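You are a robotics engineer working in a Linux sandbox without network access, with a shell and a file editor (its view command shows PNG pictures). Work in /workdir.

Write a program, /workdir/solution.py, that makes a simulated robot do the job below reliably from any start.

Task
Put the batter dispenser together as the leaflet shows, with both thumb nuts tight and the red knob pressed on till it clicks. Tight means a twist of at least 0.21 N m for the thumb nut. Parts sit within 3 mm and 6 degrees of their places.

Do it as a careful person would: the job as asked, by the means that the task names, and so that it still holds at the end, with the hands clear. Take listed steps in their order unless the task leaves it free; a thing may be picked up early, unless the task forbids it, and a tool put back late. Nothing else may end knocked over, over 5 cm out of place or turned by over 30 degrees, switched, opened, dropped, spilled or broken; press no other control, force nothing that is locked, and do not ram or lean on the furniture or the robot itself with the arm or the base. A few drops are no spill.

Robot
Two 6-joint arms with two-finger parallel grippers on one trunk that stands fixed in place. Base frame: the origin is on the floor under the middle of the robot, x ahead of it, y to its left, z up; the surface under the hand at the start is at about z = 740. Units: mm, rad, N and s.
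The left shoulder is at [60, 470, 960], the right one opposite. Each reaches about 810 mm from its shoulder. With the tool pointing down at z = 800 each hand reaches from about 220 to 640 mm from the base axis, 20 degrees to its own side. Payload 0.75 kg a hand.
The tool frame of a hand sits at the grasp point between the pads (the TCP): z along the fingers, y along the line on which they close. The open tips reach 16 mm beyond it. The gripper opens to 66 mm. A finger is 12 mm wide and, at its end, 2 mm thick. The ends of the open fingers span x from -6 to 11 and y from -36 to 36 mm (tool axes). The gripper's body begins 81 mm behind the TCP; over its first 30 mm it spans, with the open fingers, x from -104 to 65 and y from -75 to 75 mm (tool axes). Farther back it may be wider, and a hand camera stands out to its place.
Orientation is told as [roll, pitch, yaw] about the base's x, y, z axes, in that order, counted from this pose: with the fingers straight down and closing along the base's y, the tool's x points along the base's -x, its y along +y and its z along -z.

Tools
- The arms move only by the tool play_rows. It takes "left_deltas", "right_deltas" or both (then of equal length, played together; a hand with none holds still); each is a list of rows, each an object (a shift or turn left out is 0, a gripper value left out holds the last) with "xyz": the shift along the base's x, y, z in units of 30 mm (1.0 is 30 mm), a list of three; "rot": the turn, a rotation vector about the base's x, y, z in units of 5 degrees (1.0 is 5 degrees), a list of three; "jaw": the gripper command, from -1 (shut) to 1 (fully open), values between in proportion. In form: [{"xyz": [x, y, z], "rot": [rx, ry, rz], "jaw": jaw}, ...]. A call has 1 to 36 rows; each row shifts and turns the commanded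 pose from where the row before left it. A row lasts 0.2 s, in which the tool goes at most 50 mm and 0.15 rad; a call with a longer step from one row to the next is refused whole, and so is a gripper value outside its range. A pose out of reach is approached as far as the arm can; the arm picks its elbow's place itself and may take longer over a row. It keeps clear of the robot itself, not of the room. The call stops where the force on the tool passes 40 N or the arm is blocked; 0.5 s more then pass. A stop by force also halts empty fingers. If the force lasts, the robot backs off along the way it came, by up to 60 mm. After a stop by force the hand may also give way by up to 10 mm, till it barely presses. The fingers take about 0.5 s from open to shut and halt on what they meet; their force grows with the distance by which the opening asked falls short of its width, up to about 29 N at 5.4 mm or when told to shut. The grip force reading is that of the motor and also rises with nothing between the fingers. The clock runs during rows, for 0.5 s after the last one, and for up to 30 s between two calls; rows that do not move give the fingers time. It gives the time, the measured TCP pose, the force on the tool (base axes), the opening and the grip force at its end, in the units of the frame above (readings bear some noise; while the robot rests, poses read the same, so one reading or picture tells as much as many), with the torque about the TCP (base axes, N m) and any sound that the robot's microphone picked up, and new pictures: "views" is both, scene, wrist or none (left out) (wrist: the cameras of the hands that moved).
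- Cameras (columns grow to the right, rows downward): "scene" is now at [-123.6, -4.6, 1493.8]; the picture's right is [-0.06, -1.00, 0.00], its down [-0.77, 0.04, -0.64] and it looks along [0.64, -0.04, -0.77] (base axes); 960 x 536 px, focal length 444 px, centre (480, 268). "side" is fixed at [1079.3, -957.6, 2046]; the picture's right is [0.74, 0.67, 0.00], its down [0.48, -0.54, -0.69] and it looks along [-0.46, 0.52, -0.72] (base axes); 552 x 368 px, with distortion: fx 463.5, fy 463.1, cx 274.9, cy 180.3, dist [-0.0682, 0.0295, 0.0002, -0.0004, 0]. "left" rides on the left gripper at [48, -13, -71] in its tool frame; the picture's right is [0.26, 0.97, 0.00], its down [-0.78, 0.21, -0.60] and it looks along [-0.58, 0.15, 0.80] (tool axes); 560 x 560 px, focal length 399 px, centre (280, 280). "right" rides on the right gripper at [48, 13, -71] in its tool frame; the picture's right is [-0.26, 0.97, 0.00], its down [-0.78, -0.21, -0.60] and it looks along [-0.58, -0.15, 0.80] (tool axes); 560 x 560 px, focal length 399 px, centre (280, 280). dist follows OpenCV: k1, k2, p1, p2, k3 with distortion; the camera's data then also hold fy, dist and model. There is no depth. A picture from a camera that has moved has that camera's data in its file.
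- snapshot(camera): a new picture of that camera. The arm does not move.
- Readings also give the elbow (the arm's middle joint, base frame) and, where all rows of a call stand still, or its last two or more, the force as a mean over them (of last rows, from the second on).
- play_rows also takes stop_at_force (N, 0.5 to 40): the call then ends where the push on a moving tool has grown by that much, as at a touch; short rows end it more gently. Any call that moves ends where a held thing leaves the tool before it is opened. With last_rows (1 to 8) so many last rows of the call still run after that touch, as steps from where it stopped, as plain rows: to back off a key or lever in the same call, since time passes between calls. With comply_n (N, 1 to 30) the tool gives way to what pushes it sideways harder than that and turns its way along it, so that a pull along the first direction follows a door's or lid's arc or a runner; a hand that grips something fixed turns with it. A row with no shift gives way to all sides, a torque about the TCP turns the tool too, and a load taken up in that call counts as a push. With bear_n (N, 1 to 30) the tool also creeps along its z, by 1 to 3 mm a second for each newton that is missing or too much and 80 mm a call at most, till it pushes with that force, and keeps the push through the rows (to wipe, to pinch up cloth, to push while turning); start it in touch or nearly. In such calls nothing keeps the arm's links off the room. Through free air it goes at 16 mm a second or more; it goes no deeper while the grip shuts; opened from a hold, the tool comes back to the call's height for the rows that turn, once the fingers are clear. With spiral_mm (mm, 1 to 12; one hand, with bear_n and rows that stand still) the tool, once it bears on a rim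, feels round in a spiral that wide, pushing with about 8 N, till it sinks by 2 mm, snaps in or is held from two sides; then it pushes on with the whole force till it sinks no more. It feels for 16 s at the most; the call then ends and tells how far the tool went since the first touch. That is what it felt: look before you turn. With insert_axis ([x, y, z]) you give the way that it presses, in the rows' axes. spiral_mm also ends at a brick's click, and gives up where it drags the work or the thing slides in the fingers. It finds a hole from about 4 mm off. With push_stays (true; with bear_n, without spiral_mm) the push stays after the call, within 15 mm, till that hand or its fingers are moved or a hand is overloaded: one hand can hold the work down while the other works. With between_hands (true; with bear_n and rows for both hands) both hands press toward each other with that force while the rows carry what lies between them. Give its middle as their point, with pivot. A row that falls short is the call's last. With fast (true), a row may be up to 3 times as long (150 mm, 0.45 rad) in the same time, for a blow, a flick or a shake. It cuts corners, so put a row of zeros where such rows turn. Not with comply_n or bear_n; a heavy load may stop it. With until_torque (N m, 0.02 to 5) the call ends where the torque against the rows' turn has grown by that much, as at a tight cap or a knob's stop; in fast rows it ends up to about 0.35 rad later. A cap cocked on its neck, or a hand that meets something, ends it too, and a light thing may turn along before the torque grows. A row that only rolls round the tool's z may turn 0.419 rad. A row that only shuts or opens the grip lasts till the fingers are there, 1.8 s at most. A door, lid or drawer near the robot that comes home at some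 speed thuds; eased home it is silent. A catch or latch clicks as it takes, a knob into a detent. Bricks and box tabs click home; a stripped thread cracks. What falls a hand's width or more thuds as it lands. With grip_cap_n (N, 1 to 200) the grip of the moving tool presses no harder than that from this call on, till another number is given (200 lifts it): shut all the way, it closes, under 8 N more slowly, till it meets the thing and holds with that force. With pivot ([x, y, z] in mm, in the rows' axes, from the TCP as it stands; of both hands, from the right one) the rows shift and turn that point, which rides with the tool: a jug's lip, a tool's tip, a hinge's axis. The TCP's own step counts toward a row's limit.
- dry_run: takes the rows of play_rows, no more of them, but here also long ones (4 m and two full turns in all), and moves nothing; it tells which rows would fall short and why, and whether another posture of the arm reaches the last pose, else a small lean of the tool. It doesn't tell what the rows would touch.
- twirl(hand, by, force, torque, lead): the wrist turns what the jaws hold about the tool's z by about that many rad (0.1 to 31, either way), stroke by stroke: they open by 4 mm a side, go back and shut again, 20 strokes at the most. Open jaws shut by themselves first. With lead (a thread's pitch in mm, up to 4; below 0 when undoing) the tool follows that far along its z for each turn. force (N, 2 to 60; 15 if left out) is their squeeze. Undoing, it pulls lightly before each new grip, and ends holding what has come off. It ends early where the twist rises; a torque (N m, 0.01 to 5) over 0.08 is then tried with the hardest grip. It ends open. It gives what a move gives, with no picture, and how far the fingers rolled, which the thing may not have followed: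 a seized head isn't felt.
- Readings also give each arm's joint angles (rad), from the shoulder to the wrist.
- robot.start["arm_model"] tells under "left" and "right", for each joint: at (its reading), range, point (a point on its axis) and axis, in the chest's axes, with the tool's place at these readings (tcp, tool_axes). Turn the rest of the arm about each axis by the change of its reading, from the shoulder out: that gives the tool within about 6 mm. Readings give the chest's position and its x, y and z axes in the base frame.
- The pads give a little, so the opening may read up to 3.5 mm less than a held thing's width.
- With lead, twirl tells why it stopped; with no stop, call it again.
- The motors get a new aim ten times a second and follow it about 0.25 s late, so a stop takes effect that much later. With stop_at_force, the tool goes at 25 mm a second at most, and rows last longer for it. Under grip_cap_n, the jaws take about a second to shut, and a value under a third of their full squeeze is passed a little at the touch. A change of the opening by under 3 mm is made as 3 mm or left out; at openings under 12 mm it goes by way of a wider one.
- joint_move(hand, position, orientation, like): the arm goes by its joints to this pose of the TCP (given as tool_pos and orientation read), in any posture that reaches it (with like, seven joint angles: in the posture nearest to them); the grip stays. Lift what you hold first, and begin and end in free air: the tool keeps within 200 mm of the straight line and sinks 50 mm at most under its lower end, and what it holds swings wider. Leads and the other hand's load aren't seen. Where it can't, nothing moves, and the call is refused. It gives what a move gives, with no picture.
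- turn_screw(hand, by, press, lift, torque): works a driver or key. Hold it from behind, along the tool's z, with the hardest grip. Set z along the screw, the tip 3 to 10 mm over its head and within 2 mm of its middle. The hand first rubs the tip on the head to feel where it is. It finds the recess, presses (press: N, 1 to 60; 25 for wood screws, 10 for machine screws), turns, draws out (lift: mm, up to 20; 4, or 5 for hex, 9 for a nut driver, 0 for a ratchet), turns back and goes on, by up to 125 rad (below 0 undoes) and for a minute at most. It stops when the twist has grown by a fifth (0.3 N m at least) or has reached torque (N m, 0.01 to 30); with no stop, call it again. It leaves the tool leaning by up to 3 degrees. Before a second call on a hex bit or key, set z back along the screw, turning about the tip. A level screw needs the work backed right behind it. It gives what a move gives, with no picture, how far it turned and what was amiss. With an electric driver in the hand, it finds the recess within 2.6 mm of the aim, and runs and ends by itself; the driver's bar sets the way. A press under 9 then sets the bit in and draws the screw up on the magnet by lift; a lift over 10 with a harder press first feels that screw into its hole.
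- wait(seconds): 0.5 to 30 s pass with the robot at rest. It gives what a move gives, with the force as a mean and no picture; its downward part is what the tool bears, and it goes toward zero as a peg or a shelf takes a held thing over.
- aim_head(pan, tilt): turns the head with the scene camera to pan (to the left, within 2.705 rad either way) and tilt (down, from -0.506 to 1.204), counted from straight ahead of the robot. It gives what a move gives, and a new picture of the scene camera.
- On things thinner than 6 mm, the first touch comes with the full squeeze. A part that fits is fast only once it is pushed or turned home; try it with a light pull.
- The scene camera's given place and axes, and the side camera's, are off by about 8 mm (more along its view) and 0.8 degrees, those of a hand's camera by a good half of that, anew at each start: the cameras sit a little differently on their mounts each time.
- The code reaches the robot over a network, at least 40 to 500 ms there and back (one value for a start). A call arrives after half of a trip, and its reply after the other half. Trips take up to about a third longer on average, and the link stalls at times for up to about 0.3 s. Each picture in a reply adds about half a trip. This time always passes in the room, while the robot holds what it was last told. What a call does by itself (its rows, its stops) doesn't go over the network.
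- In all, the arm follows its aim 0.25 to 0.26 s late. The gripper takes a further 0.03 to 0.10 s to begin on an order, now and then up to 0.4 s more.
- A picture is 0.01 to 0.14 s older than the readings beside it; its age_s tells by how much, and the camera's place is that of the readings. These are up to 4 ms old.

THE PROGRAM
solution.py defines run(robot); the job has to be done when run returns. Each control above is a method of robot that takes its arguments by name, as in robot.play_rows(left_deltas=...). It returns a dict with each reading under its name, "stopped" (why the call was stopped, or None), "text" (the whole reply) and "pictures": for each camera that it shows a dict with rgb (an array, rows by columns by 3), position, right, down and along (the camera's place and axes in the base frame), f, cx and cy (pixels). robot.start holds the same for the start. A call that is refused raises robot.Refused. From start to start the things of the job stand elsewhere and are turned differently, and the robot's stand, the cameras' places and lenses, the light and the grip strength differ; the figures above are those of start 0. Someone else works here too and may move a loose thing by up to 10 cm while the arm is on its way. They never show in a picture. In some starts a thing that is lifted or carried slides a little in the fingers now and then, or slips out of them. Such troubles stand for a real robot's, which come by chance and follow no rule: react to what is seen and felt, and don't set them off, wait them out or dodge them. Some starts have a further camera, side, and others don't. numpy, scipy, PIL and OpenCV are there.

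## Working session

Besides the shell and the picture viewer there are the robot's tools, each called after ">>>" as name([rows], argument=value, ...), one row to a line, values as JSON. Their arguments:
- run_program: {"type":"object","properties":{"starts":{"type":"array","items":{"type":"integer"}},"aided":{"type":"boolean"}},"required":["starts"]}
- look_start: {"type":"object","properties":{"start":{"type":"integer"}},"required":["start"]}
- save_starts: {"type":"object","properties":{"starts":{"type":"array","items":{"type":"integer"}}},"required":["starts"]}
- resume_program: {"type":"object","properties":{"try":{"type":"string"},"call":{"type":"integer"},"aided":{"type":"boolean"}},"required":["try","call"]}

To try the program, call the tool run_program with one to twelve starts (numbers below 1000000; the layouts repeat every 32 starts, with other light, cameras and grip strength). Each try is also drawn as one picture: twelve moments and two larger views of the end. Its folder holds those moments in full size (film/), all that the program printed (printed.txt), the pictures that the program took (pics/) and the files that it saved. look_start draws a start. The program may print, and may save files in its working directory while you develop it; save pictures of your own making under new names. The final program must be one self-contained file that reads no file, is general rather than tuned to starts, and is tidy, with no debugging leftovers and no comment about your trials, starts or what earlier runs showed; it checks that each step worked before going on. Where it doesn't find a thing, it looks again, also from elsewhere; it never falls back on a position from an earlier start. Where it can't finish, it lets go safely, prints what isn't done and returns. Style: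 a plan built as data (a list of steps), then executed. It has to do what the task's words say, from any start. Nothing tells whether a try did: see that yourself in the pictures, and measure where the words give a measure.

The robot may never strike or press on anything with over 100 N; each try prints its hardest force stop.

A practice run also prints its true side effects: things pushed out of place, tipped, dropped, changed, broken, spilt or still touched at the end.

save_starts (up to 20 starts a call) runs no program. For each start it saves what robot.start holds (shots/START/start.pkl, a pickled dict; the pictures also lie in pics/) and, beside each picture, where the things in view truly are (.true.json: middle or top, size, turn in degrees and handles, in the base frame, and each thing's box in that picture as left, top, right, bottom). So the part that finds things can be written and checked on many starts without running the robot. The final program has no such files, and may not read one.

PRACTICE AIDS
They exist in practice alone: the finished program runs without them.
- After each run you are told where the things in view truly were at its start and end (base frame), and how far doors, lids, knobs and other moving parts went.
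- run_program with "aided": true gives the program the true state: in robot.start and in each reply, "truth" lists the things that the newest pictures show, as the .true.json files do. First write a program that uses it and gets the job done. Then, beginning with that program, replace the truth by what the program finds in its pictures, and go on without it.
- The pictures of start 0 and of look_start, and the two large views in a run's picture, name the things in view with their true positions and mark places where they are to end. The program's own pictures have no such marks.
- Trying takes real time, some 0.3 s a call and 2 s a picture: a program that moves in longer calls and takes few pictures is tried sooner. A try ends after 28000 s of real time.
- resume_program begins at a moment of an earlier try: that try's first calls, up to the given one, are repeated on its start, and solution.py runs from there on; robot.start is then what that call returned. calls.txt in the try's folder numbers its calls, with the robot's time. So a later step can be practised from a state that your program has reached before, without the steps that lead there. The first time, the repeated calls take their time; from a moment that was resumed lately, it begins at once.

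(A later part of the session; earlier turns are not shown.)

```bash
cd /workdir; cat src/40_arm.py src/50_room.py src/55_kinds.py src/60_cell.py
```

```text
# ---------------------------------------------------------------- moving an arm

class Arm:
    """One arm, moved to true poses in spite of its errors, sag and friction.

    `error` holds the joints' zero errors (degrees), the nudge of the camera on its mount
    and that of the shoulder, six values each. How far the joints trail their aim is learnt on the way, in `lag`: an
    offset of the command (6), each joint's friction (6), sag (6) and a drifting rest (6).
    """

    ERROR_SPREAD = np.array([0.4, 0.4, 0.4, 2, 2, 2.5, 2.7, 2.7, 2.7, 0.3, 0.3, 0.3, 1, 1, 1, 0.15, 0.15, 0.01])
    OFFSET_SPREAD = np.array([3, 3, 4, 10, 10, 10.0])

    def __init__(self, bench, name):
        self.bench, self.name, self.links = bench, name, Links(bench.reply, name)
        self.error, self.stand = np.zeros(18), np.eye(4)
        self.lag = np.r_[0, 0, -8, 0, 0, 0, 3, 13, 6.5, 2, 2.5, 3, -20, -6, 0, -7, -3, -13, np.zeros(6)]
        self.doubt = np.diag(np.r_[self.OFFSET_SPREAD, 1.5, 3, 2, 1, 1, 1, [5] * 6, [2] * 6] ** 2)
        self.aim = self.q

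    @property
    def other(self):
        return next(arm for arm in self.bench.arms if arm is not self)

    @property
    def q(self):
        return self.links.joints(read_pose(self.bench.reply, self.name))

    @property
    def tool(self):
        return self.place(self.q)

    @property
    def opening(self):
        return float(self.reading("gripper_width"))

    def reading(self, what):
        return np.array(self.bench.reply[f"{self.name}_{what}"])

    @property
    def root(self):
        return self.stand @ nudge(frame(self.links.shoulder), self.error[12:]) @ frame(-self.links.shoulder)

    @property
    def rest(self):
        """Where the tool waits, out of the other arm's way."""
        side = np.sign(self.links.shoulder[1])
        return self.stand @ frame([290, 410 * side, 1030], pointing(-15 * side, 10))

    def place(self, q):
        """The tool's true pose at these joint readings."""
        return self.root @ self.links.pose(q + np.radians(self.error[:6]))

    def camera(self, q, mount):
        return self.place(q) @ nudge(mount, self.error[6:12])

    def joints(self, T):
        return self.links.joints(inverse(self.root) @ T) - np.radians(self.error[:6])

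    def trailing(self, q, way):
        """The matrix that takes `lag` to the joints' lag (mrad) when they come to q by `way`."""
        T, elbow, wrist, fore = self.links.chain(q)
        shoulder, level, R = self.links.shoulder, about(2, q[0])[:, 1], T[:3, :3]
        axes = np.array([UP, level, level, fore[:, 2], (fore @ about(2, q[3]))[:, 1], R[:, 2]])
        levers = T[:3, 3] - np.array([shoulder, shoulder, elbow, wrist, wrist, wrist])
        back = np.linalg.inv(np.vstack([np.cross(axes, levers).T, axes.T]))
        links, sag = [unit(elbow - shoulder), fore[:, 2], R[:, 2]], np.zeros((6, 6))
        for k, (joint, link) in enumerate([(1, 0), (1, 1), (1, 2), (2, 1), (2, 2), (3, 2)]):
            sag[joint, k] = -np.cross(axes[joint], links[link])[2]
        return np.c_[1000 * back[:, :3], back[:, 3:] @ R, np.diag(way), sag, np.eye(6)]

    def play(self, path, opening=None, pressing=False, **options):
        """Runs along a path of joint readings; tells whether it got to the end unstopped."""
        start = last = self.q
        aims, way = [self.aim], np.zeros(6)
        for q in path:
            moves = abs(q - last) > 8e-4
            way, last = np.where(moves, np.sign(q - last), way), np.where(moves, q, last)
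            aims.append(np.where(moves, q + self.trailing(q, way) @ self.lag / 1000, aims[-1]))
        peak = aims[-1]
        aims += [peak, peak, peak - 0.8 * way * self.lag[6:12] / 1000]
        poses = self.links.pose(aims)
        steps = [gap(b, a) for a, b in zip(poses, poses[1:])]
        rows = [{"xyz": list(step[:3] / 30), "rot": list(step[3:] / 5)} for step in steps]
        if opening is not None:
            rows[0]["jaw"] = opening / 33 - 1
        reply = self.bench.call("play_rows", **{self.name + "_deltas": rows}, **options)
        self.aim = aims[-1]
        if reply["stopped"] or "out of reach" in reply["text"]:
            self.restart()
            return False
        moved = norm(self.q - start)
        self.doubt += np.diag(np.r_[[0.1 + 0.5 * moved] * 3, [0] * 15, [0.3 + 5 * moved] * 6] ** 2)
        if not pressing and way.any():
            H = self.trailing(self.q, way)[way != 0]
            gain = self.doubt @ H.T @ np.linalg.inv(H @ self.doubt @ H.T + 2 ** 2 * np.eye(len(H)))
            self.lag += gain @ (1000 * (peak - self.q)[way != 0] - H @ self.lag)
            self.lag[6:12] = np.clip(self.lag[6:12], 0.5, 20)
            self.doubt -= gain @ H @ self.doubt
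        return True

    def restart(self):
        """After a stop the robot takes its measured pose as the command."""
        self.aim, self.lag[:6] = self.q, 0
        self.doubt[:6] = self.doubt[:, :6] = 0
        self.doubt[:6, :6] = np.diag(self.OFFSET_SPREAD ** 2)

    def follow(self, waypoints, step=30.0, **options):
        """Runs through joint waypoints in rows of `step` mm, easing to rest at the last."""
        waypoints = np.vstack([self.q, waypoints])
        marks = np.linspace(0, len(waypoints) - 1, 12 * (len(waypoints) - 1) + 1)
        fine = np.array([np.interp(marks, np.arange(len(waypoints)), q) for q in waypoints.T]).T
        poses = self.links.pose(fine)
        turns = Rotation.from_matrix(poses[1:, :3, :3] @ np.swapaxes(poses[:-1, :3, :3], 1, 2)).magnitude()
        far = np.r_[0, np.cumsum(np.maximum(norm(np.diff(poses[:, :3, 3], axis=0), axis=1), 300 * turns))]
        left = [0.0]
        while left[-1] < far[-1]:
            left.append(left[-1] + min(step, 1.5 + left[-1]))
        path = np.array([np.interp(far[-1] - np.array(left[-2::-1] or left), far, q) for q in fine.T]).T
        for piece in np.array_split(path, -(-len(path) // 33)):
            if not self.play(piece, **options):
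                return False
        return True

    def line(self, start, end):
        """Joint readings along the straight way between two tool poses."""
        way = gap(end, start)
        count = int(max(norm(way[:3]) / 15, norm(way[3:]) / 4)) + 1
        return self.joints(np.array([nudge(start, way * (i + 1) / count) for i in range(count)]))

    def slide(self, T, step=20.0, **options):
        path = self.line(self.tool, T)
        if self.links.room(path).min() < -0.06:
            raise Trouble(f"the {self.name} arm does not reach")
        return self.follow(path, step, **options)

    def settle(self, T, within=0.6, tries=4):
        """Goes to T in free air and corrects what friction leaves."""
        for _ in range(tries):
            miss = gap(self.tool, T)
            if max(norm(miss[:2]), abs(miss[2]) / 2, norm(miss[3:])) < within:
                return
            self.slide(T)

    def grip(self, opening, force=200):
        """Opens or shuts the fingers; gives the opening that they come to."""
        rows = [{"jaw": opening / 33 - 1}] + [{}] * (2 if force == 200 else 6)
        self.bench.call("play_rows", **{self.name + "_deltas": rows}, grip_cap_n=force)
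        return self.opening

    def look(self):
        self.bench.call("snapshot", camera=self.name)
        return View(self.bench.reply, self)


class Bench:
    """The robot, its latest readings and its two arms."""

    def __init__(self, robot):
        self.robot, self.reply = robot, dict(robot.start)
        self.arms = [Arm(self, name) for name in HANDS]
        for arm in self.arms:
            arm.first_view = View(self.reply, arm)

    def call(self, control, **arguments):
        self.reply = {**self.reply, "stopped": None, **getattr(self.robot, control)(**arguments)}
        return self.reply

# ---------------------------------------------------------------- keeping clear of things

LEVERS = np.array([550, 550, 400, 250, 250, 120])
RETREATS = [(40, 0), (20, 50), (90, 0), (60, 60), (150, 0), (0, 110), (120, 100)]


def hand_balls(opening):
    """The hand as balls (x, y, z, radius) in the tool's frame."""
    finger = [(1, 1, 14.5, 1.5), (6.5, 1, 14.5, 1.5), (0.5, 2, 9, 2.5), (8, 2, 9, 2.5), (0, 3, 2, 3.5), (9.5, 3, 2, 3.5)]
    for z, radius in [(-7, 5.5), (-18, 8), (-31, 11), (-46, 14), (-65, 17)]:
        finger += [(x, radius * 0.95, z, radius) for x in (0.06 * z, 10 - 0.13 * z)]
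    finger = np.array(finger, float) + [0, opening / 2, 0, 0]
    rail = grid([-18, 18], np.linspace(-58, 58, 5), [-98], [24])
    back = grid([-52, -82], [-8, 8], [-112], [28])
    camera = grid([48], [-13, 13], [-82], [22])
    wrist = [(-50, 0, -135, 32), (0, -25, -135, 38), (0, 25, -135, 38), (0, 0, -170, 42), (0, 0, -200, 42)]
    return np.vstack([finger, finger * [1, -1, 1, 1], rail, back, camera, wrist])


def arm_balls(arm, q, opening, held=None):
    """Centres and radii of the balls that fill an arm, and the thing in its hand, at joint readings q."""
    tool, elbow, wrist, _ = arm.links.chain(q + np.radians(arm.error[:6]))
    balls = hand_balls(opening)
    if held is not None:
        balls = np.vstack([balls, np.insert(carry(held[1], held[0].corners), 3, 2, 1)])
    share = np.linspace(0, 0.85, 7)[:, None]
    fore = elbow[..., None, :] * (1 - share) + wrist[..., None, :] * share
    centres = np.concatenate([carry(tool, balls[:, :3]), fore], -2)
    return carry(arm.root, centres), np.r_[balls[:, 3], [40] * 7]


class Clutter:
    """Everything that an arm must not touch."""

    def __init__(self, points, other_arm):
        self.tree, self.other_arm = cKDTree(points), other_arm

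    def clearance(self, arm, q, opening, held=None):
        """The least gap (mm, up to 30) between the arm and the rest, for each row of joint readings."""
        centres, radii = arm_balls(arm, q, opening, held)
        near = np.minimum(self.tree.query(centres, distance_upper_bound=75)[0], centres[..., 2] - TABLE)
        if self.other_arm is not None:
            others, sizes = self.other_arm
            close = cKDTree(others).query(centres, distance_upper_bound=120)[0] < 120
            near[close] = np.minimum(near[close], (norm(centres[close][:, None] - others, axis=2) - sizes).min(1))
        return np.minimum((near - radii).min(-1), 30)

    def route(self, arm, goal, opening, held=None):
        """Joint waypoints that take the arm to `goal`, well clear of everything; None if there are none.

        A tree of free moves is grown from either end until the two meet.
        """
        rng, roots = np.random.default_rng(0), np.array([arm.q, goal])
        ends, at_ends = arm.place(roots), self.clearance(arm, roots, opening, held)
        anchors = np.vstack([roots, arm.joints(arm.rest)])

        def reach(a, b, widening):
            """How far the arm is free from a toward b."""
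            q = np.linspace(a, b, int(norm((b - a) * LEVERS) / 10) + 3)
            away = norm(arm.place(q)[:, None, :3, 3] - ends[:, :3, 3], axis=2)
            tight = self.clearance(arm, q, opening, held) < np.minimum(16, (at_ends - 1.5 + widening * away).min(1))
            return q[max(tight.argmax() - 2, 0)] if tight.any() else b

        def grow(tree, toward, widening):
            chain = min(tree, key=lambda chain: norm((chain[-1] - toward) * LEVERS) + 30 * len(chain))
            end = reach(chain[-1], toward, widening)
            if end is toward or norm((end - chain[-1]) * LEVERS) > 15:
                tree.append(chain + [end])
                return tree[-1]
            return None

        trees = [[[root]] for root in roots]
        aims = [(0, goal)] + [(k, arm.joints(raised(ends[k], up) @ frame([0, 0, -back]))) for up, back in RETREATS for k in (0, 1)]
        for attempt in range(500):
            widening = 0.25 if attempt < 80 else 0.08 if attempt < 200 else 0
            if attempt < len(aims):
                k, aim = aims[attempt]
            else:
                k, aim = attempt % 2, rng.dirichlet([0.5, 0.5, 0.4]) @ anchors + rng.normal([0, -0.2, 0.1, 0, 0, 0], 0.25)
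                aim = np.clip(aim, Links.LOW + 0.05, Links.HIGH - 0.05)
            one = arm.links.room(aim) > -0.04 and grow(trees[k], aim, widening)
            two = one and grow(trees[1 - k], one[-1], widening)
            if two and two[-1] is one[-1]:
                way = (one + two[-2::-1])[::1 - 2 * k]
                kept = [0]
                while kept[-1] < len(way) - 1:
                    kept.append(next(j for j in range(len(way) - 1, kept[-1], -1)
                                     if j == kept[-1] + 1 or reach(way[kept[-1]], way[j], widening) is way[j]))
                return [way[i] for i in kept[1:]]
        return None

# ---------------------------------------------------------------- the parts, and how they are held

PAD = np.array([4.0, 0.0, 8.0])
ROUND = np.arange(0, 360, 15)
LEANS = np.r_[np.arange(-40, 81, 10), np.arange(90, 301, 15)]


def holds(points, headings=ROUND, leans=LEANS, short=0.0):
    """Tool poses, in a part's frame, whose pads' middle is at one of its points, or `short` of it."""
    points = [(0, 0, point) if np.isscalar(point) else point for point in points]
    return np.array([frame(point, pointing(heading, lean)) @ frame(-PAD - short * UP)
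                     for point in points for heading in headings for lean in leans])


class Kind:
    """A sort of part: its shape, how it may be held, and the turns that leave it looking the same.

    `slim` are further grips, with the very fingertips, for when it lies flat.
    """

    def __init__(self, shape, width, grips, turns=ROUND, flips=False, slim=(), force=200, spare=14):
        self.shape, self.width, self.force, self.opening = shape, width, force, min(66, width + spare)
        self.turns = frame(R=spin(np.array(turns, float)))
        if flips:
            self.turns = np.vstack([self.turns, self.turns @ frame(2 * shape.middle, about(0, np.pi))])
        every, balls = np.array([*grips, *slim]), hand_balls(self.opening)
        free = (cKDTree(shape.skin).query(carry(every, balls[:, :3]))[0] - balls[:, 3]).min(1) > 1.5
        self.grips, self.costs = every[free], 1.5 * (np.arange(len(every)) >= len(grips))[free]


RIM = np.vstack([holds([spin(a) @ [54.2, 0, 96]], [a - 90, a + 90], LEANS[:13])
                 for a in np.outer([1, -1], np.arange(36, 145, 18)).flat])
ALONG_BAR = np.array([(x, 0, 9) for x in (-40, -20, 0, 20, 40)])
KINDS = {
    "base": Kind(BASE, 22, holds([(SPAN, 0, 28)], [0], [0]), [0, 180]),
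    "cup": Kind(CUP, 52, holds([16]), force=14),
    "post": Kind(POST, 12, holds([75, 95, 115], ROUND[::6]), ROUND[::6], slim=holds([75, 95], ROUND[::6], short=6)),
    "funnel": Kind(FUNNEL, 3, RIM, [0, 180], spare=22),
    "rod": Kind(ROD, 8, holds([108, 122])),
    "spring": Kind(SPRING, 15, holds([20]), flips=True, slim=holds([17], short=5), force=14),
    "ring": Kind(RING, 27, holds([12]), flips=True, slim=holds([10], short=4)),
    "bar": Kind(BAR, 26, holds(ALONG_BAR, [0, 180]), [0, 180], slim=holds(ALONG_BAR + 3 * UP, [0, 180])),
    "nut": Kind(NUT, 27, holds([12]), slim=holds([12], short=4)),
    "knob": Kind(KNOB, 30, holds([12]), slim=holds([12], short=4)),
}


class Thing:
    """One part, and where it is: at `pose` in the room, at `pose` in the hand of `arm`, or not known."""

    def __init__(self, name):
        self.name, self.kind, self.shape = name, KINDS[name], KINDS[name].shape
        self.pose = self.arm = self.last_seen = None
        self.views, self.mounted = [], False

    @property
    def world(self):
        return self.pose if self.arm is None else self.arm.tool @ self.pose

    @property
    def centre(self):
        return carry(self.world, self.shape.middle)

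    def guess(self, scale=1.0):
        """A guess at its pose that allows for `scale` times the usual straying."""
        if self.arm is not None:
            spread = [1.2, 0.6, 1.2, 2.4, 2.4, 2.4] if self.name == "funnel" else [0.9, 0.3, 0.9, 0.9, 2.4, 0.9]
            return Guess(self.shape, self.pose, scale * np.array(spread), carry(inverse(self.pose), PAD), self.arm)
        if self.name == "base":
            return Guess(self.shape, self.pose, [scale, scale, 0.7, 0.15, 0.15, 0.4 * scale], (0, 0, 0))
        if self.name == "rod" and self.mounted:
            return Guess(self.shape, self.pose, [scale, scale, 0.8, scale, scale, 0.1], (0, 0, 12))
        return Guess(self.shape, self.pose, scale * np.array([2, 2, 1.2, 2.5, 2.5, 2.5]))

    def lose(self):
        self.last_seen, self.pose, self.arm, self.views = self.centre, None, None, []

# ---------------------------------------------------------------- the two arms at the workplace

def note(*words):
    pass


class Cell:
    """The arms, the things and the moves that are planned among them."""

    def __init__(self, robot):
        self.bench = Bench(robot)
        self.arms, self.things = self.bench.arms, []
        self.fixtures = fixture_points()

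    def held(self, arm):
        return next((thing for thing in self.things if thing.arm is arm), None)

    def load(self, arm):
        thing = self.held(arm)
        return thing and (thing.shape, thing.pose)

    def scenery(self, without=()):
        """Shapes and poses of the things whose places are known."""
        return [(t.shape, t.world) for t in self.things if t.pose is not None and t not in without]

    def clutter(self, arm=None, without=(), more=()):
        """What is in an arm's way; with no arm named, the other one counts as parked."""
        platform = grid(np.arange(0, 190, 12), np.arange(-420, 420, 12), [835])
        shapes = self.scenery([*without, *(thing for thing in self.things if thing.arm)]) + list(more)
        points = [self.fixtures, carry(self.arms[0].stand, platform)] + [carry(pose, s.skin) for s, pose in shapes]
        balls = arm and arm_balls(arm.other, arm.other.q, arm.other.opening, self.load(arm.other))
        return Clutter(np.vstack(points), balls)

    def way_to(self, arm, T, opening=None):
        goal = arm.joints(T)
        if arm.links.room(goal) < -0.04:
            return None
        return self.clutter(arm).route(arm, goal, max(arm.opening, opening or 0), self.load(arm))

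    def travel(self, arm, T, opening=None, way=None):
        """Takes the tool to T by a free way; the other arm makes room if it has to."""
        way = way or self.way_to(arm, T, opening)
        if way is None and self.park(arm.other):
            way = self.way_to(arm, T, opening)
        if way is None:
            raise Trouble(f"the {arm.name} arm has no free way")
        for stop in way:
            if not arm.follow([stop], opening=opening):
                raise Trouble(f"the {arm.name} arm was stopped on its way")

    def park(self, arm):
        """Takes an arm to its resting place, if there is a way; tells whether it moved."""
        way = norm(gap(arm.tool, arm.rest)[:3]) > 30 and self.way_to(arm, arm.rest)
        if way:
            self.travel(arm, arm.rest, way=way)
        return bool(way)

    def strain(self, arm, poses, opening, clutter, rise, back=45):
        """How awkward each tool pose is to work at; infinite where it cannot be done.

        The tool must also be free `rise` above the pose and `back` behind it.
        """
        flat, which = np.unique(poses.reshape(-1, 16).round(3) + 0, axis=0, return_inverse=True)
        T = flat.reshape(-1, 4, 4)
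        stages = [T, raised(T, rise / 2), raised(T, rise), T @ frame([0, 0, -back / 2]), T @ frame([0, 0, -back])]
        q = arm.joints(np.stack(stages, 1))
        room, cost = arm.links.room(q).min(1), np.full(len(T), np.inf)
        ok = (room > 0.02) & (T[:, 2, 2] < 0.2)
        if ok.any():
            clear = clutter.clearance(arm, q[ok], opening).min(1)
            lean = np.degrees(np.arccos(np.clip(-T[ok, 2, 2], -1, 1)))
            backward = np.degrees(np.arcsin(np.clip(T[ok, 2, 0], 0, 1)))
            cost[ok] = (np.where(clear > 1, 6 / np.maximum(clear, 1), np.inf) + (lean / 45) ** 2 + backward / 30
                        + 8 * np.maximum(0.25 - room[ok], 0) + 0.1 * q[ok, 0, 5] ** 2 + 0.3 * q[ok, 0, 3] ** 2)
        return cost[which].reshape(poses.shape[:-2])

    def vantages(self, arm, points, apart=(), nearest=130):
        """The best tool poses for seeing the points, from another side than the eyes `apart`."""
        view, centre, other = arm.first_view, points.mean(0), arm.other
        heading, lean, far = grid(ROUND, [-20, 0, 15, 30, 45, 60], nearest * np.array([1, 1.3, 1.65, 2.1])).T
        aim = view.rays([280, 170]) @ view.tools[arm][:3, :3]
        R = pointing(heading, lean)
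        T = frame(centre - far[:, None] * (R @ aim) - R @ view.mount[:3, 3], R)
        T = T[arm.links.room(arm.joints(T)) > 0.06]
        T = T[self.clutter(arm).clearance(arm, arm.joints(T), 66) > 24] if len(T) else T
        if len(T) == 0:
            return []
        eyes = carry(T, view.mount[:3, 3])
        near = points + 14 * unit(eyes[:, None] - points)
        covered = hidden(near.reshape(-1, 3), np.repeat(eyes, len(points), 0), self.scenery(),
                         arm_balls(other, other.q, other.opening)).reshape(len(T), -1)
        seen = view.shows(view.project(carry(view.tools[arm] @ inverse(T), points)), 50) & ~covered
        ways = unit(eyes - centre)
        cost = (norm(eyes - centre, axis=1) / 150 + 4 * (1 - seen.mean(1)) + 3 * (ways[:, 2] - 0.7) ** 2
                + 0.2 * norm(arm.joints(T) - arm.q, axis=1))
        for eye in apart:
            cost += 1.5 * (ways @ unit(eye - centre)) ** 2
        return [T[i] for i in np.argsort(cost)[:2] if seen[i].any()]

    def watch(self, arm, points, apart=(), nearest=130):
        """Points an empty hand's camera at the points; gives its view in a list, empty if there is none."""
        for T in self.vantages(arm, np.atleast_2d(points), apart, nearest):
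            if norm(gap(T, arm.tool)) > 7 or arm.opening < 60:
                way = self.way_to(arm, T, 66)
                if way is None:
                    continue
                self.travel(arm, T, 66, way)
            return [arm.look()]
        return []

    def withdraw(self, arm):
        """Draws the hand straight away from whatever it is close to."""
        clutter, T, choices = self.clutter(arm), arm.tool, []
        for up, back in grid([0, 20, 45], [0, 25, 45, 70])[1:]:
            end = raised(T, up) @ frame([0, 0, -back])
            path = arm.line(T, end)
            if arm.links.room(path).min() > -0.04:
                clear = clutter.clearance(arm, path, arm.opening, self.load(arm))
                choices.append((3 * min(clear.min(), 4) + min(clear[-1], 18) - 0.05 * (up + back), len(choices), end))
        if choices:
            arm.slide(max(choices)[2], 12)
```

```bash
cd /workdir; cat src/65_eyes.py src/70_skills.py src/80_build.py
```

```text
# ---------------------------------------------------------------- finding things

class Eyes(Cell):
    """Finds out where things are."""

    def refit(self, thing, views, scales, good=0.5):
        """Fits a thing to the views, searching ever wider; tells whether it was seen."""
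        best = None
        for scale in scales:
            guess = fit(thing.guess(scale), views, self.scenery([thing]))
            note("refit", thing.name, scale, guess.moved, guess.doubt, guess.score, guess.seen)
            best = guess if best is None or guess.score > best.score + 0.05 else best
            if best.score > good:
                break
        if best.score > 0.7 * good:
            thing.pose = best.pose
        return best.score > 0.7 * good

    def confirm(self, thing, view):
        """Makes sure from a new view that a loose thing is still where it was, and betters its pose."""
        before = thing.pose
        if not self.refit(thing, [view], (1, 3), 0.6):
            thing.lose()
            raise Trouble(f"the {thing.name} is no longer where it was")
        alone, thing.pose = thing.guess(), before
        both = fit(thing.guess(), thing.views[-3:] + [view], self.scenery([thing]))
        agrees = judge(both, [view], self.scenery([thing])) > judge(alone, [view], self.scenery([thing])) - 0.15
        thing.pose, thing.views = (both.pose, thing.views + [view]) if agrees else (alone.pose, [view])

    def locate(self, thing):
        pass

# ---------------------------------------------------------------- picking up and moving parts

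class Hands(Eyes):
    """Gets a part into a hand, in a grip in which it can be put in its place."""

    def carry_costs(self, thing, arm, start, ends, rise, clutter):
        """The strain of taking the thing from `start` to each of the `ends` (rows) in each grip (columns)."""
        kind, costs = thing.kind, np.full((len(ends), len(thing.kind.grips)), np.inf)
        take = self.strain(arm, start @ kind.grips, kind.opening, clutter, 30) + kind.costs
        usable = np.isfinite(take)
        if usable.any():
            put = self.strain(arm, ends[:, None] @ kind.grips[usable], kind.opening - 4, clutter, rise)
            costs[:, usable] = take[usable] + put
        return costs

    def best_carry(self, thing, start, end, rise, clutter):
        """The strain, arm and grip of the easiest direct carry."""
        choices = []
        for arm in self.arms:
            costs = self.carry_costs(thing, arm, start, end @ thing.kind.turns, rise, clutter).min(0)
            choices.append((costs.min(), arm, thing.kind.grips[costs.argmin()]))
        return min(choices, key=lambda choice: choice[0])

    def free_spots(self, thing, clutter):
        """Poses in which the thing could be left standing, the handiest first."""
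        reach = norm(thing.shape.skin[:, :2], axis=1).max()
        spots = grid(np.arange(262, 570, 22), np.arange(-300, 260, 22))
        rim = spots[:, None] + (reach + 6) * spin(ROUND[::2])[:, :2, 0] * [0.2 if thing.name == "bar" else 1, 1]
        spots = np.c_[spots, ground(spots)][np.ptp(ground(rim), axis=1) == 0]
        tall = clutter.tree.data[clutter.tree.data[:, 2] > TABLE + 8.5]
        room = cKDTree(tall[:, :2]).query(spots[:, :2])[0] - min(reach, 55)
        spots, room = spots[room > 16], room[room > 16]
        far = sum(norm(spots - arm.root[:3, 3] - arm.links.shoulder, axis=1) ** 2 for arm in self.arms) ** 0.5
        chosen = []
        for spot in spots[np.argsort(far - 4 * np.minimum(room, 40))]:
            if all(norm(spot - other) > 50 for other in chosen):
                chosen.append(spot)
        return frame(np.reshape(chosen, (-1, 3)), spin(90.0))

    def relay(self, thing, end, rise, later=()):
        """Sets the thing down where it can be carried to `end` from, also with the shapes `later` in place."""
        now, then = self.clutter(without=[thing]), self.clutter(without=[thing], more=later)
        lying = about(0, np.pi / 2)
        for rest in [np.eye(4)] + [frame(thing.shape.radius_flat * UP, lying)] * (tilt_of(thing.world) > 110):
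            best = (np.inf,)
            for count, spot in enumerate(self.free_spots(thing, then)[:16]):
                if count >= 5 and best[0] < 7:
                    break
                cost, arm, grip = self.best_carry(thing, thing.pose, spot @ rest, 30, now)
                if cost < best[0] and rest[2, 2] == 1:
                    cost += self.best_carry(thing, spot, end, rise, then)[0]
                best = min(best, (cost, arm, grip, spot @ rest), key=lambda choice: choice[0])
            if best[0] < np.inf:
                note("relay", thing.name, best[0], best[1].name, best[3][:3, 3])
                self.pick(thing, *best[1:3])
                return self.leave(thing, best[3])
        raise Trouble(f"the {thing.name} cannot be reached")

    def pick(self, thing, arm, grip):
        self.park(arm.other)
        self.travel(arm, thing.pose @ grip @ frame([0, 0, -45]), thing.kind.opening)
        self.confirm(thing, arm.look())
        T = thing.pose @ grip
        for back, within in [(20, 1.5), (0, 1.2)]:
            if not arm.slide(T @ frame([0, 0, -back]), 8):
                raise Trouble(f"the hand met something near the {thing.name}")
            arm.settle(T @ frame([0, 0, -back]), within, 2)
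        before = arm.tool
        width = arm.grip(0, thing.kind.force)
        note("gripped", thing.name, width, gap(before, T))
        if abs(width - thing.kind.width + 0.5) > 3:
            arm.grip(thing.kind.opening)
            self.withdraw(arm)
            thing.lose()
            raise Trouble(f"the fingers missed the {thing.name}")
        thing.pose, thing.arm, thing.views = inverse(before) @ thing.pose, arm, []
        thing.pose[1, 3] -= carry(thing.pose, carry(grip, PAD))[1]
        arm.slide(raised(arm.tool, 30), 6)
        self.feel(thing)
        self.refit(thing, [arm.look()], (1.7, 4))

    def feel(self, thing):
        """Makes sure that the thing is still between the fingers."""
        if thing.arm.opening < max(thing.kind.width - 6, 1.5):
            thing.lose()
            raise Trouble(f"the {thing.name} slipped from the fingers")

    def best_end(self, thing, end, rise):
        """Of the poses that look like `end`, the one that the held thing is most easily brought to, if any."""
        ends, clutter = end @ thing.kind.turns, self.clutter()
        costs = self.strain(thing.arm, ends @ inverse(thing.pose), thing.kind.opening - 4, clutter, rise, 25)
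        return ends[costs.argmin()] if costs.min() < np.inf else None

    def leave(self, thing, spot):
        """Stands the held thing on the table."""
        arm, end = thing.arm, self.best_end(thing, spot, 20)
        if end is None:
            raise Trouble(f"the {thing.name} cannot be set down")
        self.travel(arm, raised(end, 25) @ inverse(thing.pose))
        self.feel(thing)
        self.refit(thing, [arm.look()], (1, 4))
        T = end @ inverse(thing.pose)
        arm.slide(raised(T, 6), 8)
        arm.settle(raised(T, 6), 1, 2)
        arm.slide(raised(T, -2), 1.5, pressing=True)
        self.let_go(thing)
        self.confirm(thing, arm.look())

    def let_go(self, thing):
        arm = thing.arm
        thing.pose, thing.arm = thing.world, None
        arm.grip(thing.kind.opening - 4)
        self.withdraw(arm)

    def fetch(self, thing, end, rise):
        """Gets the thing in hand, by way of the table where need be; gives the pose to bring it to."""
        for _ in range(4):
            if thing.arm is None:
                self.locate(thing)
                cost, arm, grip = self.best_carry(thing, thing.pose, end, rise, self.clutter(without=[thing]))
                note("carry", thing.name, arm.name, cost, grip[:3, 3], np.degrees(np.arccos(-grip[2, 2])))
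                if cost == np.inf:
                    self.relay(thing, end, rise)
                    continue
                self.pick(thing, arm, grip)
            chosen = self.best_end(thing, end, rise - 8)
            if chosen is not None:
                return chosen
            self.put_aside(thing)
        raise Trouble(f"no grip on the {thing.name} will do")

    def put_aside(self, thing):
        """Stands a held thing on any free spot."""
        for spot in self.free_spots(thing, self.clutter()):
            if self.best_end(thing, spot, 20) is not None:
                return self.leave(thing, spot)
        raise Trouble(f"there is no room to set the {thing.name} down")

# ---------------------------------------------------------------- putting parts together

class Gate(NamedTuple):
    """Where a part that is lowered onto its seat first meets its `host`: at the host's `marks`, `height` above the seat."""
    host: str
    height: float
    marks: list


class Seat(NamedTuple):
    """A part's place on the base, and the gates on its way down. It is let go `drop` above that place."""
    part: str
    at: tuple
    gates: list
    drop: float = -2.0
    within: float = 0.7


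class Builder(Hands):
    """Does the steps of the plan."""

    def named(self, name):
        return next(thing for thing in self.things if thing.name == name)

    def line_up(self, thing, host, marks, scale=1.0):
        """Looks at a part and its host with both hands, and fits the two to each other."""
        arm, marks = thing.arm or self.last_arm, carry(host.pose, marks)
        views = [arm.look()]
        for mark in sorted(marks, key=lambda mark: norm(mark - arm.other.tool[:3, 3])):
            views += self.watch(arm.other, mark, [views[0].eye])
        seen = [self.refit(part, views, scales) for part, scales in [(host, (1, 4)), (thing, (scale, 4))]]
        guesses, others = [host.guess(), thing.guess()], self.scenery([thing, host])
        polish(guesses, views, others, marks, reaches=(4, 3, 2, 2))
        for part, guess, found in zip((host, thing), guesses, seen):
            note("  lined", part.name, guess.moved, guess.doubt)
            if found:
                part.pose = guess.pose
        self.last = views
        return seen

    def target(self, seat, host, turned):
        """Where the part is to end: on the base's seat, or wherever the rod that it goes over stands."""
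        T = self.named("base").pose @ frame(seat.at) @ turned
        if host.name == "rod":
            T[:2, 3] = carry(host.pose, ROD_TIP)[:2]
        return T

    def pass_gate(self, thing, seat, gate, turned):
        """Aims the held part at a gate and lowers it through, trying again where it catches."""
        arm, host = thing.arm, self.named(gate.host)

        def entry(height):
            return raised(self.target(seat, host, turned), gate.height + height)

        def go(height, step, **options):
            arm.slide(entry(height) @ inverse(thing.pose), step, **options)

        for _ in range(10):
            for _ in range(3):
                before = entry(0) @ inverse(thing.pose)
                self.feel(thing)
                if not all(self.line_up(thing, host, gate.marks)):
                    raise Trouble(f"the {thing.name} or its place is not to be seen")
                go(7, 8)
                if norm(gap(entry(0) @ inverse(thing.pose), before)) < 2:
                    break
            go(3, 8)
            arm.settle(entry(3) @ inverse(thing.pose), seat.within, 3)
            note("hover", gap(thing.world, entry(0)))
            for depth, needed in [(5, 0.8), (9, 4.2)] if gate.height > 6 else [(5, 1.5)]:
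                go(-depth, 1.5, pressing=True)
                note("peck", gap(thing.world, entry(0)), arm.reading("force"))
                if gap(entry(0), thing.world)[2] < needed:
                    break
            else:
                return
            arm.slide(raised(arm.tool, 7), 4)
        raise Trouble(f"the {thing.name} does not go in")

    def mount(self, seat):
        """Takes a loose part to its seat."""
        base, first = self.named("base"), seat.gates[0]
        thing = self.choose(seat)
        end = base.pose @ frame(seat.at)
        turned = inverse(end) @ self.fetch(thing, raised(end, max(seat.drop, 0)), first.height + 16 - max(seat.drop, 0))
        turned[:3, 3] -= max(seat.drop, 0) * UP
        arm = self.last_arm = thing.arm
        self.travel(arm, raised(self.target(seat, self.named(first.host), turned), first.height + 12) @ inverse(thing.pose))
        for gate in seat.gates:
            self.pass_gate(thing, seat, gate, turned)
        host = self.named(gate.host)
        arm.slide(raised(self.target(seat, host, turned), seat.drop) @ inverse(thing.pose), 2.5, pressing=True)
        self.line_up(thing, host, gate.marks, 1.7)
        off = gap(thing.world, self.target(seat, host, turned))
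        note("seated", off)
        if norm(off[:2]) > 4 or off[2] > max(seat.drop, 0) + 4:
            arm.slide(raised(arm.tool, first.height + 12 - off[2]), 5)
            raise Trouble(f"the {thing.name} did not reach its seat")
        self.let_go(thing)
        thing.pose = self.target(seat, host, turned)
        seen = self.line_up(thing, host, gate.marks)[1]
        off = gap(thing.pose, self.target(seat, host, turned))
        note("left", off)
        thing.mounted = True
        if thing.name not in ("rod", "nut", "knob"):
            host.shape = host.shape.plus(thing.shape, np.subtract(seat.at, ROD_SEAT if host.name == "rod" else 0))
            self.things.remove(thing)
        return thing

    def choose(self, seat):
        loose = [thing for thing in self.things if thing.name == seat.part and not thing.mounted]
        return next((thing for thing in loose if thing.arm), loose[0])

    def stroke(self, nut):
        """The arm and the row of tool poses, in the nut's frame, that give the nut the best turn."""
        clutter, best = self.clutter(without=[nut]), (-np.inf, None, None)
        leans, headings = np.arange(0, 51, 10), np.arange(360, -180, -15)
        grips = holds([12], headings, leans).reshape(len(headings), len(leans), 4, 4).swapaxes(0, 1)
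        for arm in self.arms:
            for row, costs in zip(grips, self.strain(arm, nut.pose @ grips, 44, clutter, 10, 30)):
                for start, count in product(range(24), range(4, 12)):
                    merit = min(count, 9) / 2 - costs[start:start + count].max()
                    best = max(best, (merit, arm, row[start:start + count]), key=lambda choice: choice[0])
        if best[1] is None:
            raise Trouble("no hand can turn the nut")
        return best[1:]

    def tighten(self, seat, torque=0.3):
        base = self.named("base")
        nut = min((t for t in self.things if t.name == "nut" and t.mounted), key=lambda t: norm(t.centre - carry(base.pose, seat.at)))
        nut.pose = base.pose @ frame(seat.at)
        arm, grips = self.stroke(nut)
        note("stroke", arm.name, len(grips), np.degrees(np.arccos(-grips[0, 2, 2])))
        self.park(arm.other)
        self.travel(arm, nut.pose @ grips[0] @ frame([0, 0, -30]), 44)
        stops = 0
        for _ in range(60):
            arm.slide(nut.pose @ grips[0], 8)
            arm.settle(nut.pose @ grips[0], 1.2, 2)
            width, start = arm.grip(0), arm.tool
            sunk = 15 * (len(grips) - 1) / 360
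            free = arm.follow(arm.joints(raised(nut.pose, -sunk) @ grips[1:]), pressing=True, until_torque=torque)
            turned = -gap(arm.tool, start)[5]
            note("turn", width, turned, gap(arm.tool, nut.pose @ grips[-1]), arm.reading("wrist_torque"), self.bench.reply["stopped"])
            nut.pose = raised(nut.pose, -min(turned / 360, inverse(base.pose)[2] @ nut.pose[:, 3] - NUT_TIGHT))
            arm.grip(44)
            stops = 0 if free else stops + 1
            if stops == 2:
                break
            arm.follow(arm.joints(nut.pose @ grips[:max(1, int(turned / 15))][::-1]))
        self.withdraw(arm)


ROD_TIP, ROD_SEAT, NUT_TIGHT = (0, 0, 134), (0, 0, 56), 166.8
STUDS = [(-SPAN, 0, 177), (SPAN, 0, 177)]
SEATS = dict(
    cup=Seat("cup", (0, 0, 14), [Gate("base", 4, [(0, 0, 18)])], within=1),
    post0=Seat("post", (-SPAN, 0, 14), [Gate("base", 24, [(-SPAN, 0, 38)])]),
    post1=Seat("post", (SPAN, 0, 14), [Gate("base", 24, [(SPAN, 0, 38)])]),
    funnel=Seat("funnel", (0, 0, 54), [Gate("base", 26, STUDS)]),
    rod=Seat("rod", ROD_SEAT, [Gate("base", 105, [(0, 0, 165)])], within=3),
    spring=Seat("spring", (0, 0, 128.3), [Gate("rod", 61.7, [ROD_TIP])], drop=6),
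    ring=Seat("ring", (0, 0, 128.3), [Gate("rod", 61.7, [ROD_TIP])], drop=6, within=1.2),
    bar=Seat("bar", (0, 0, 159), [Gate("rod", 31, [ROD_TIP]), Gate("base", 18, STUDS)]),
    nut0=Seat("nut", (-SPAN, 0, 173), [Gate("base", 4, STUDS[:1])]),
    nut1=Seat("nut", (SPAN, 0, 173), [Gate("base", 4, STUDS[1:])]),
    knob=Seat("knob", (0, 0, 186), [Gate("rod", 4, [ROD_TIP])]),
)
```

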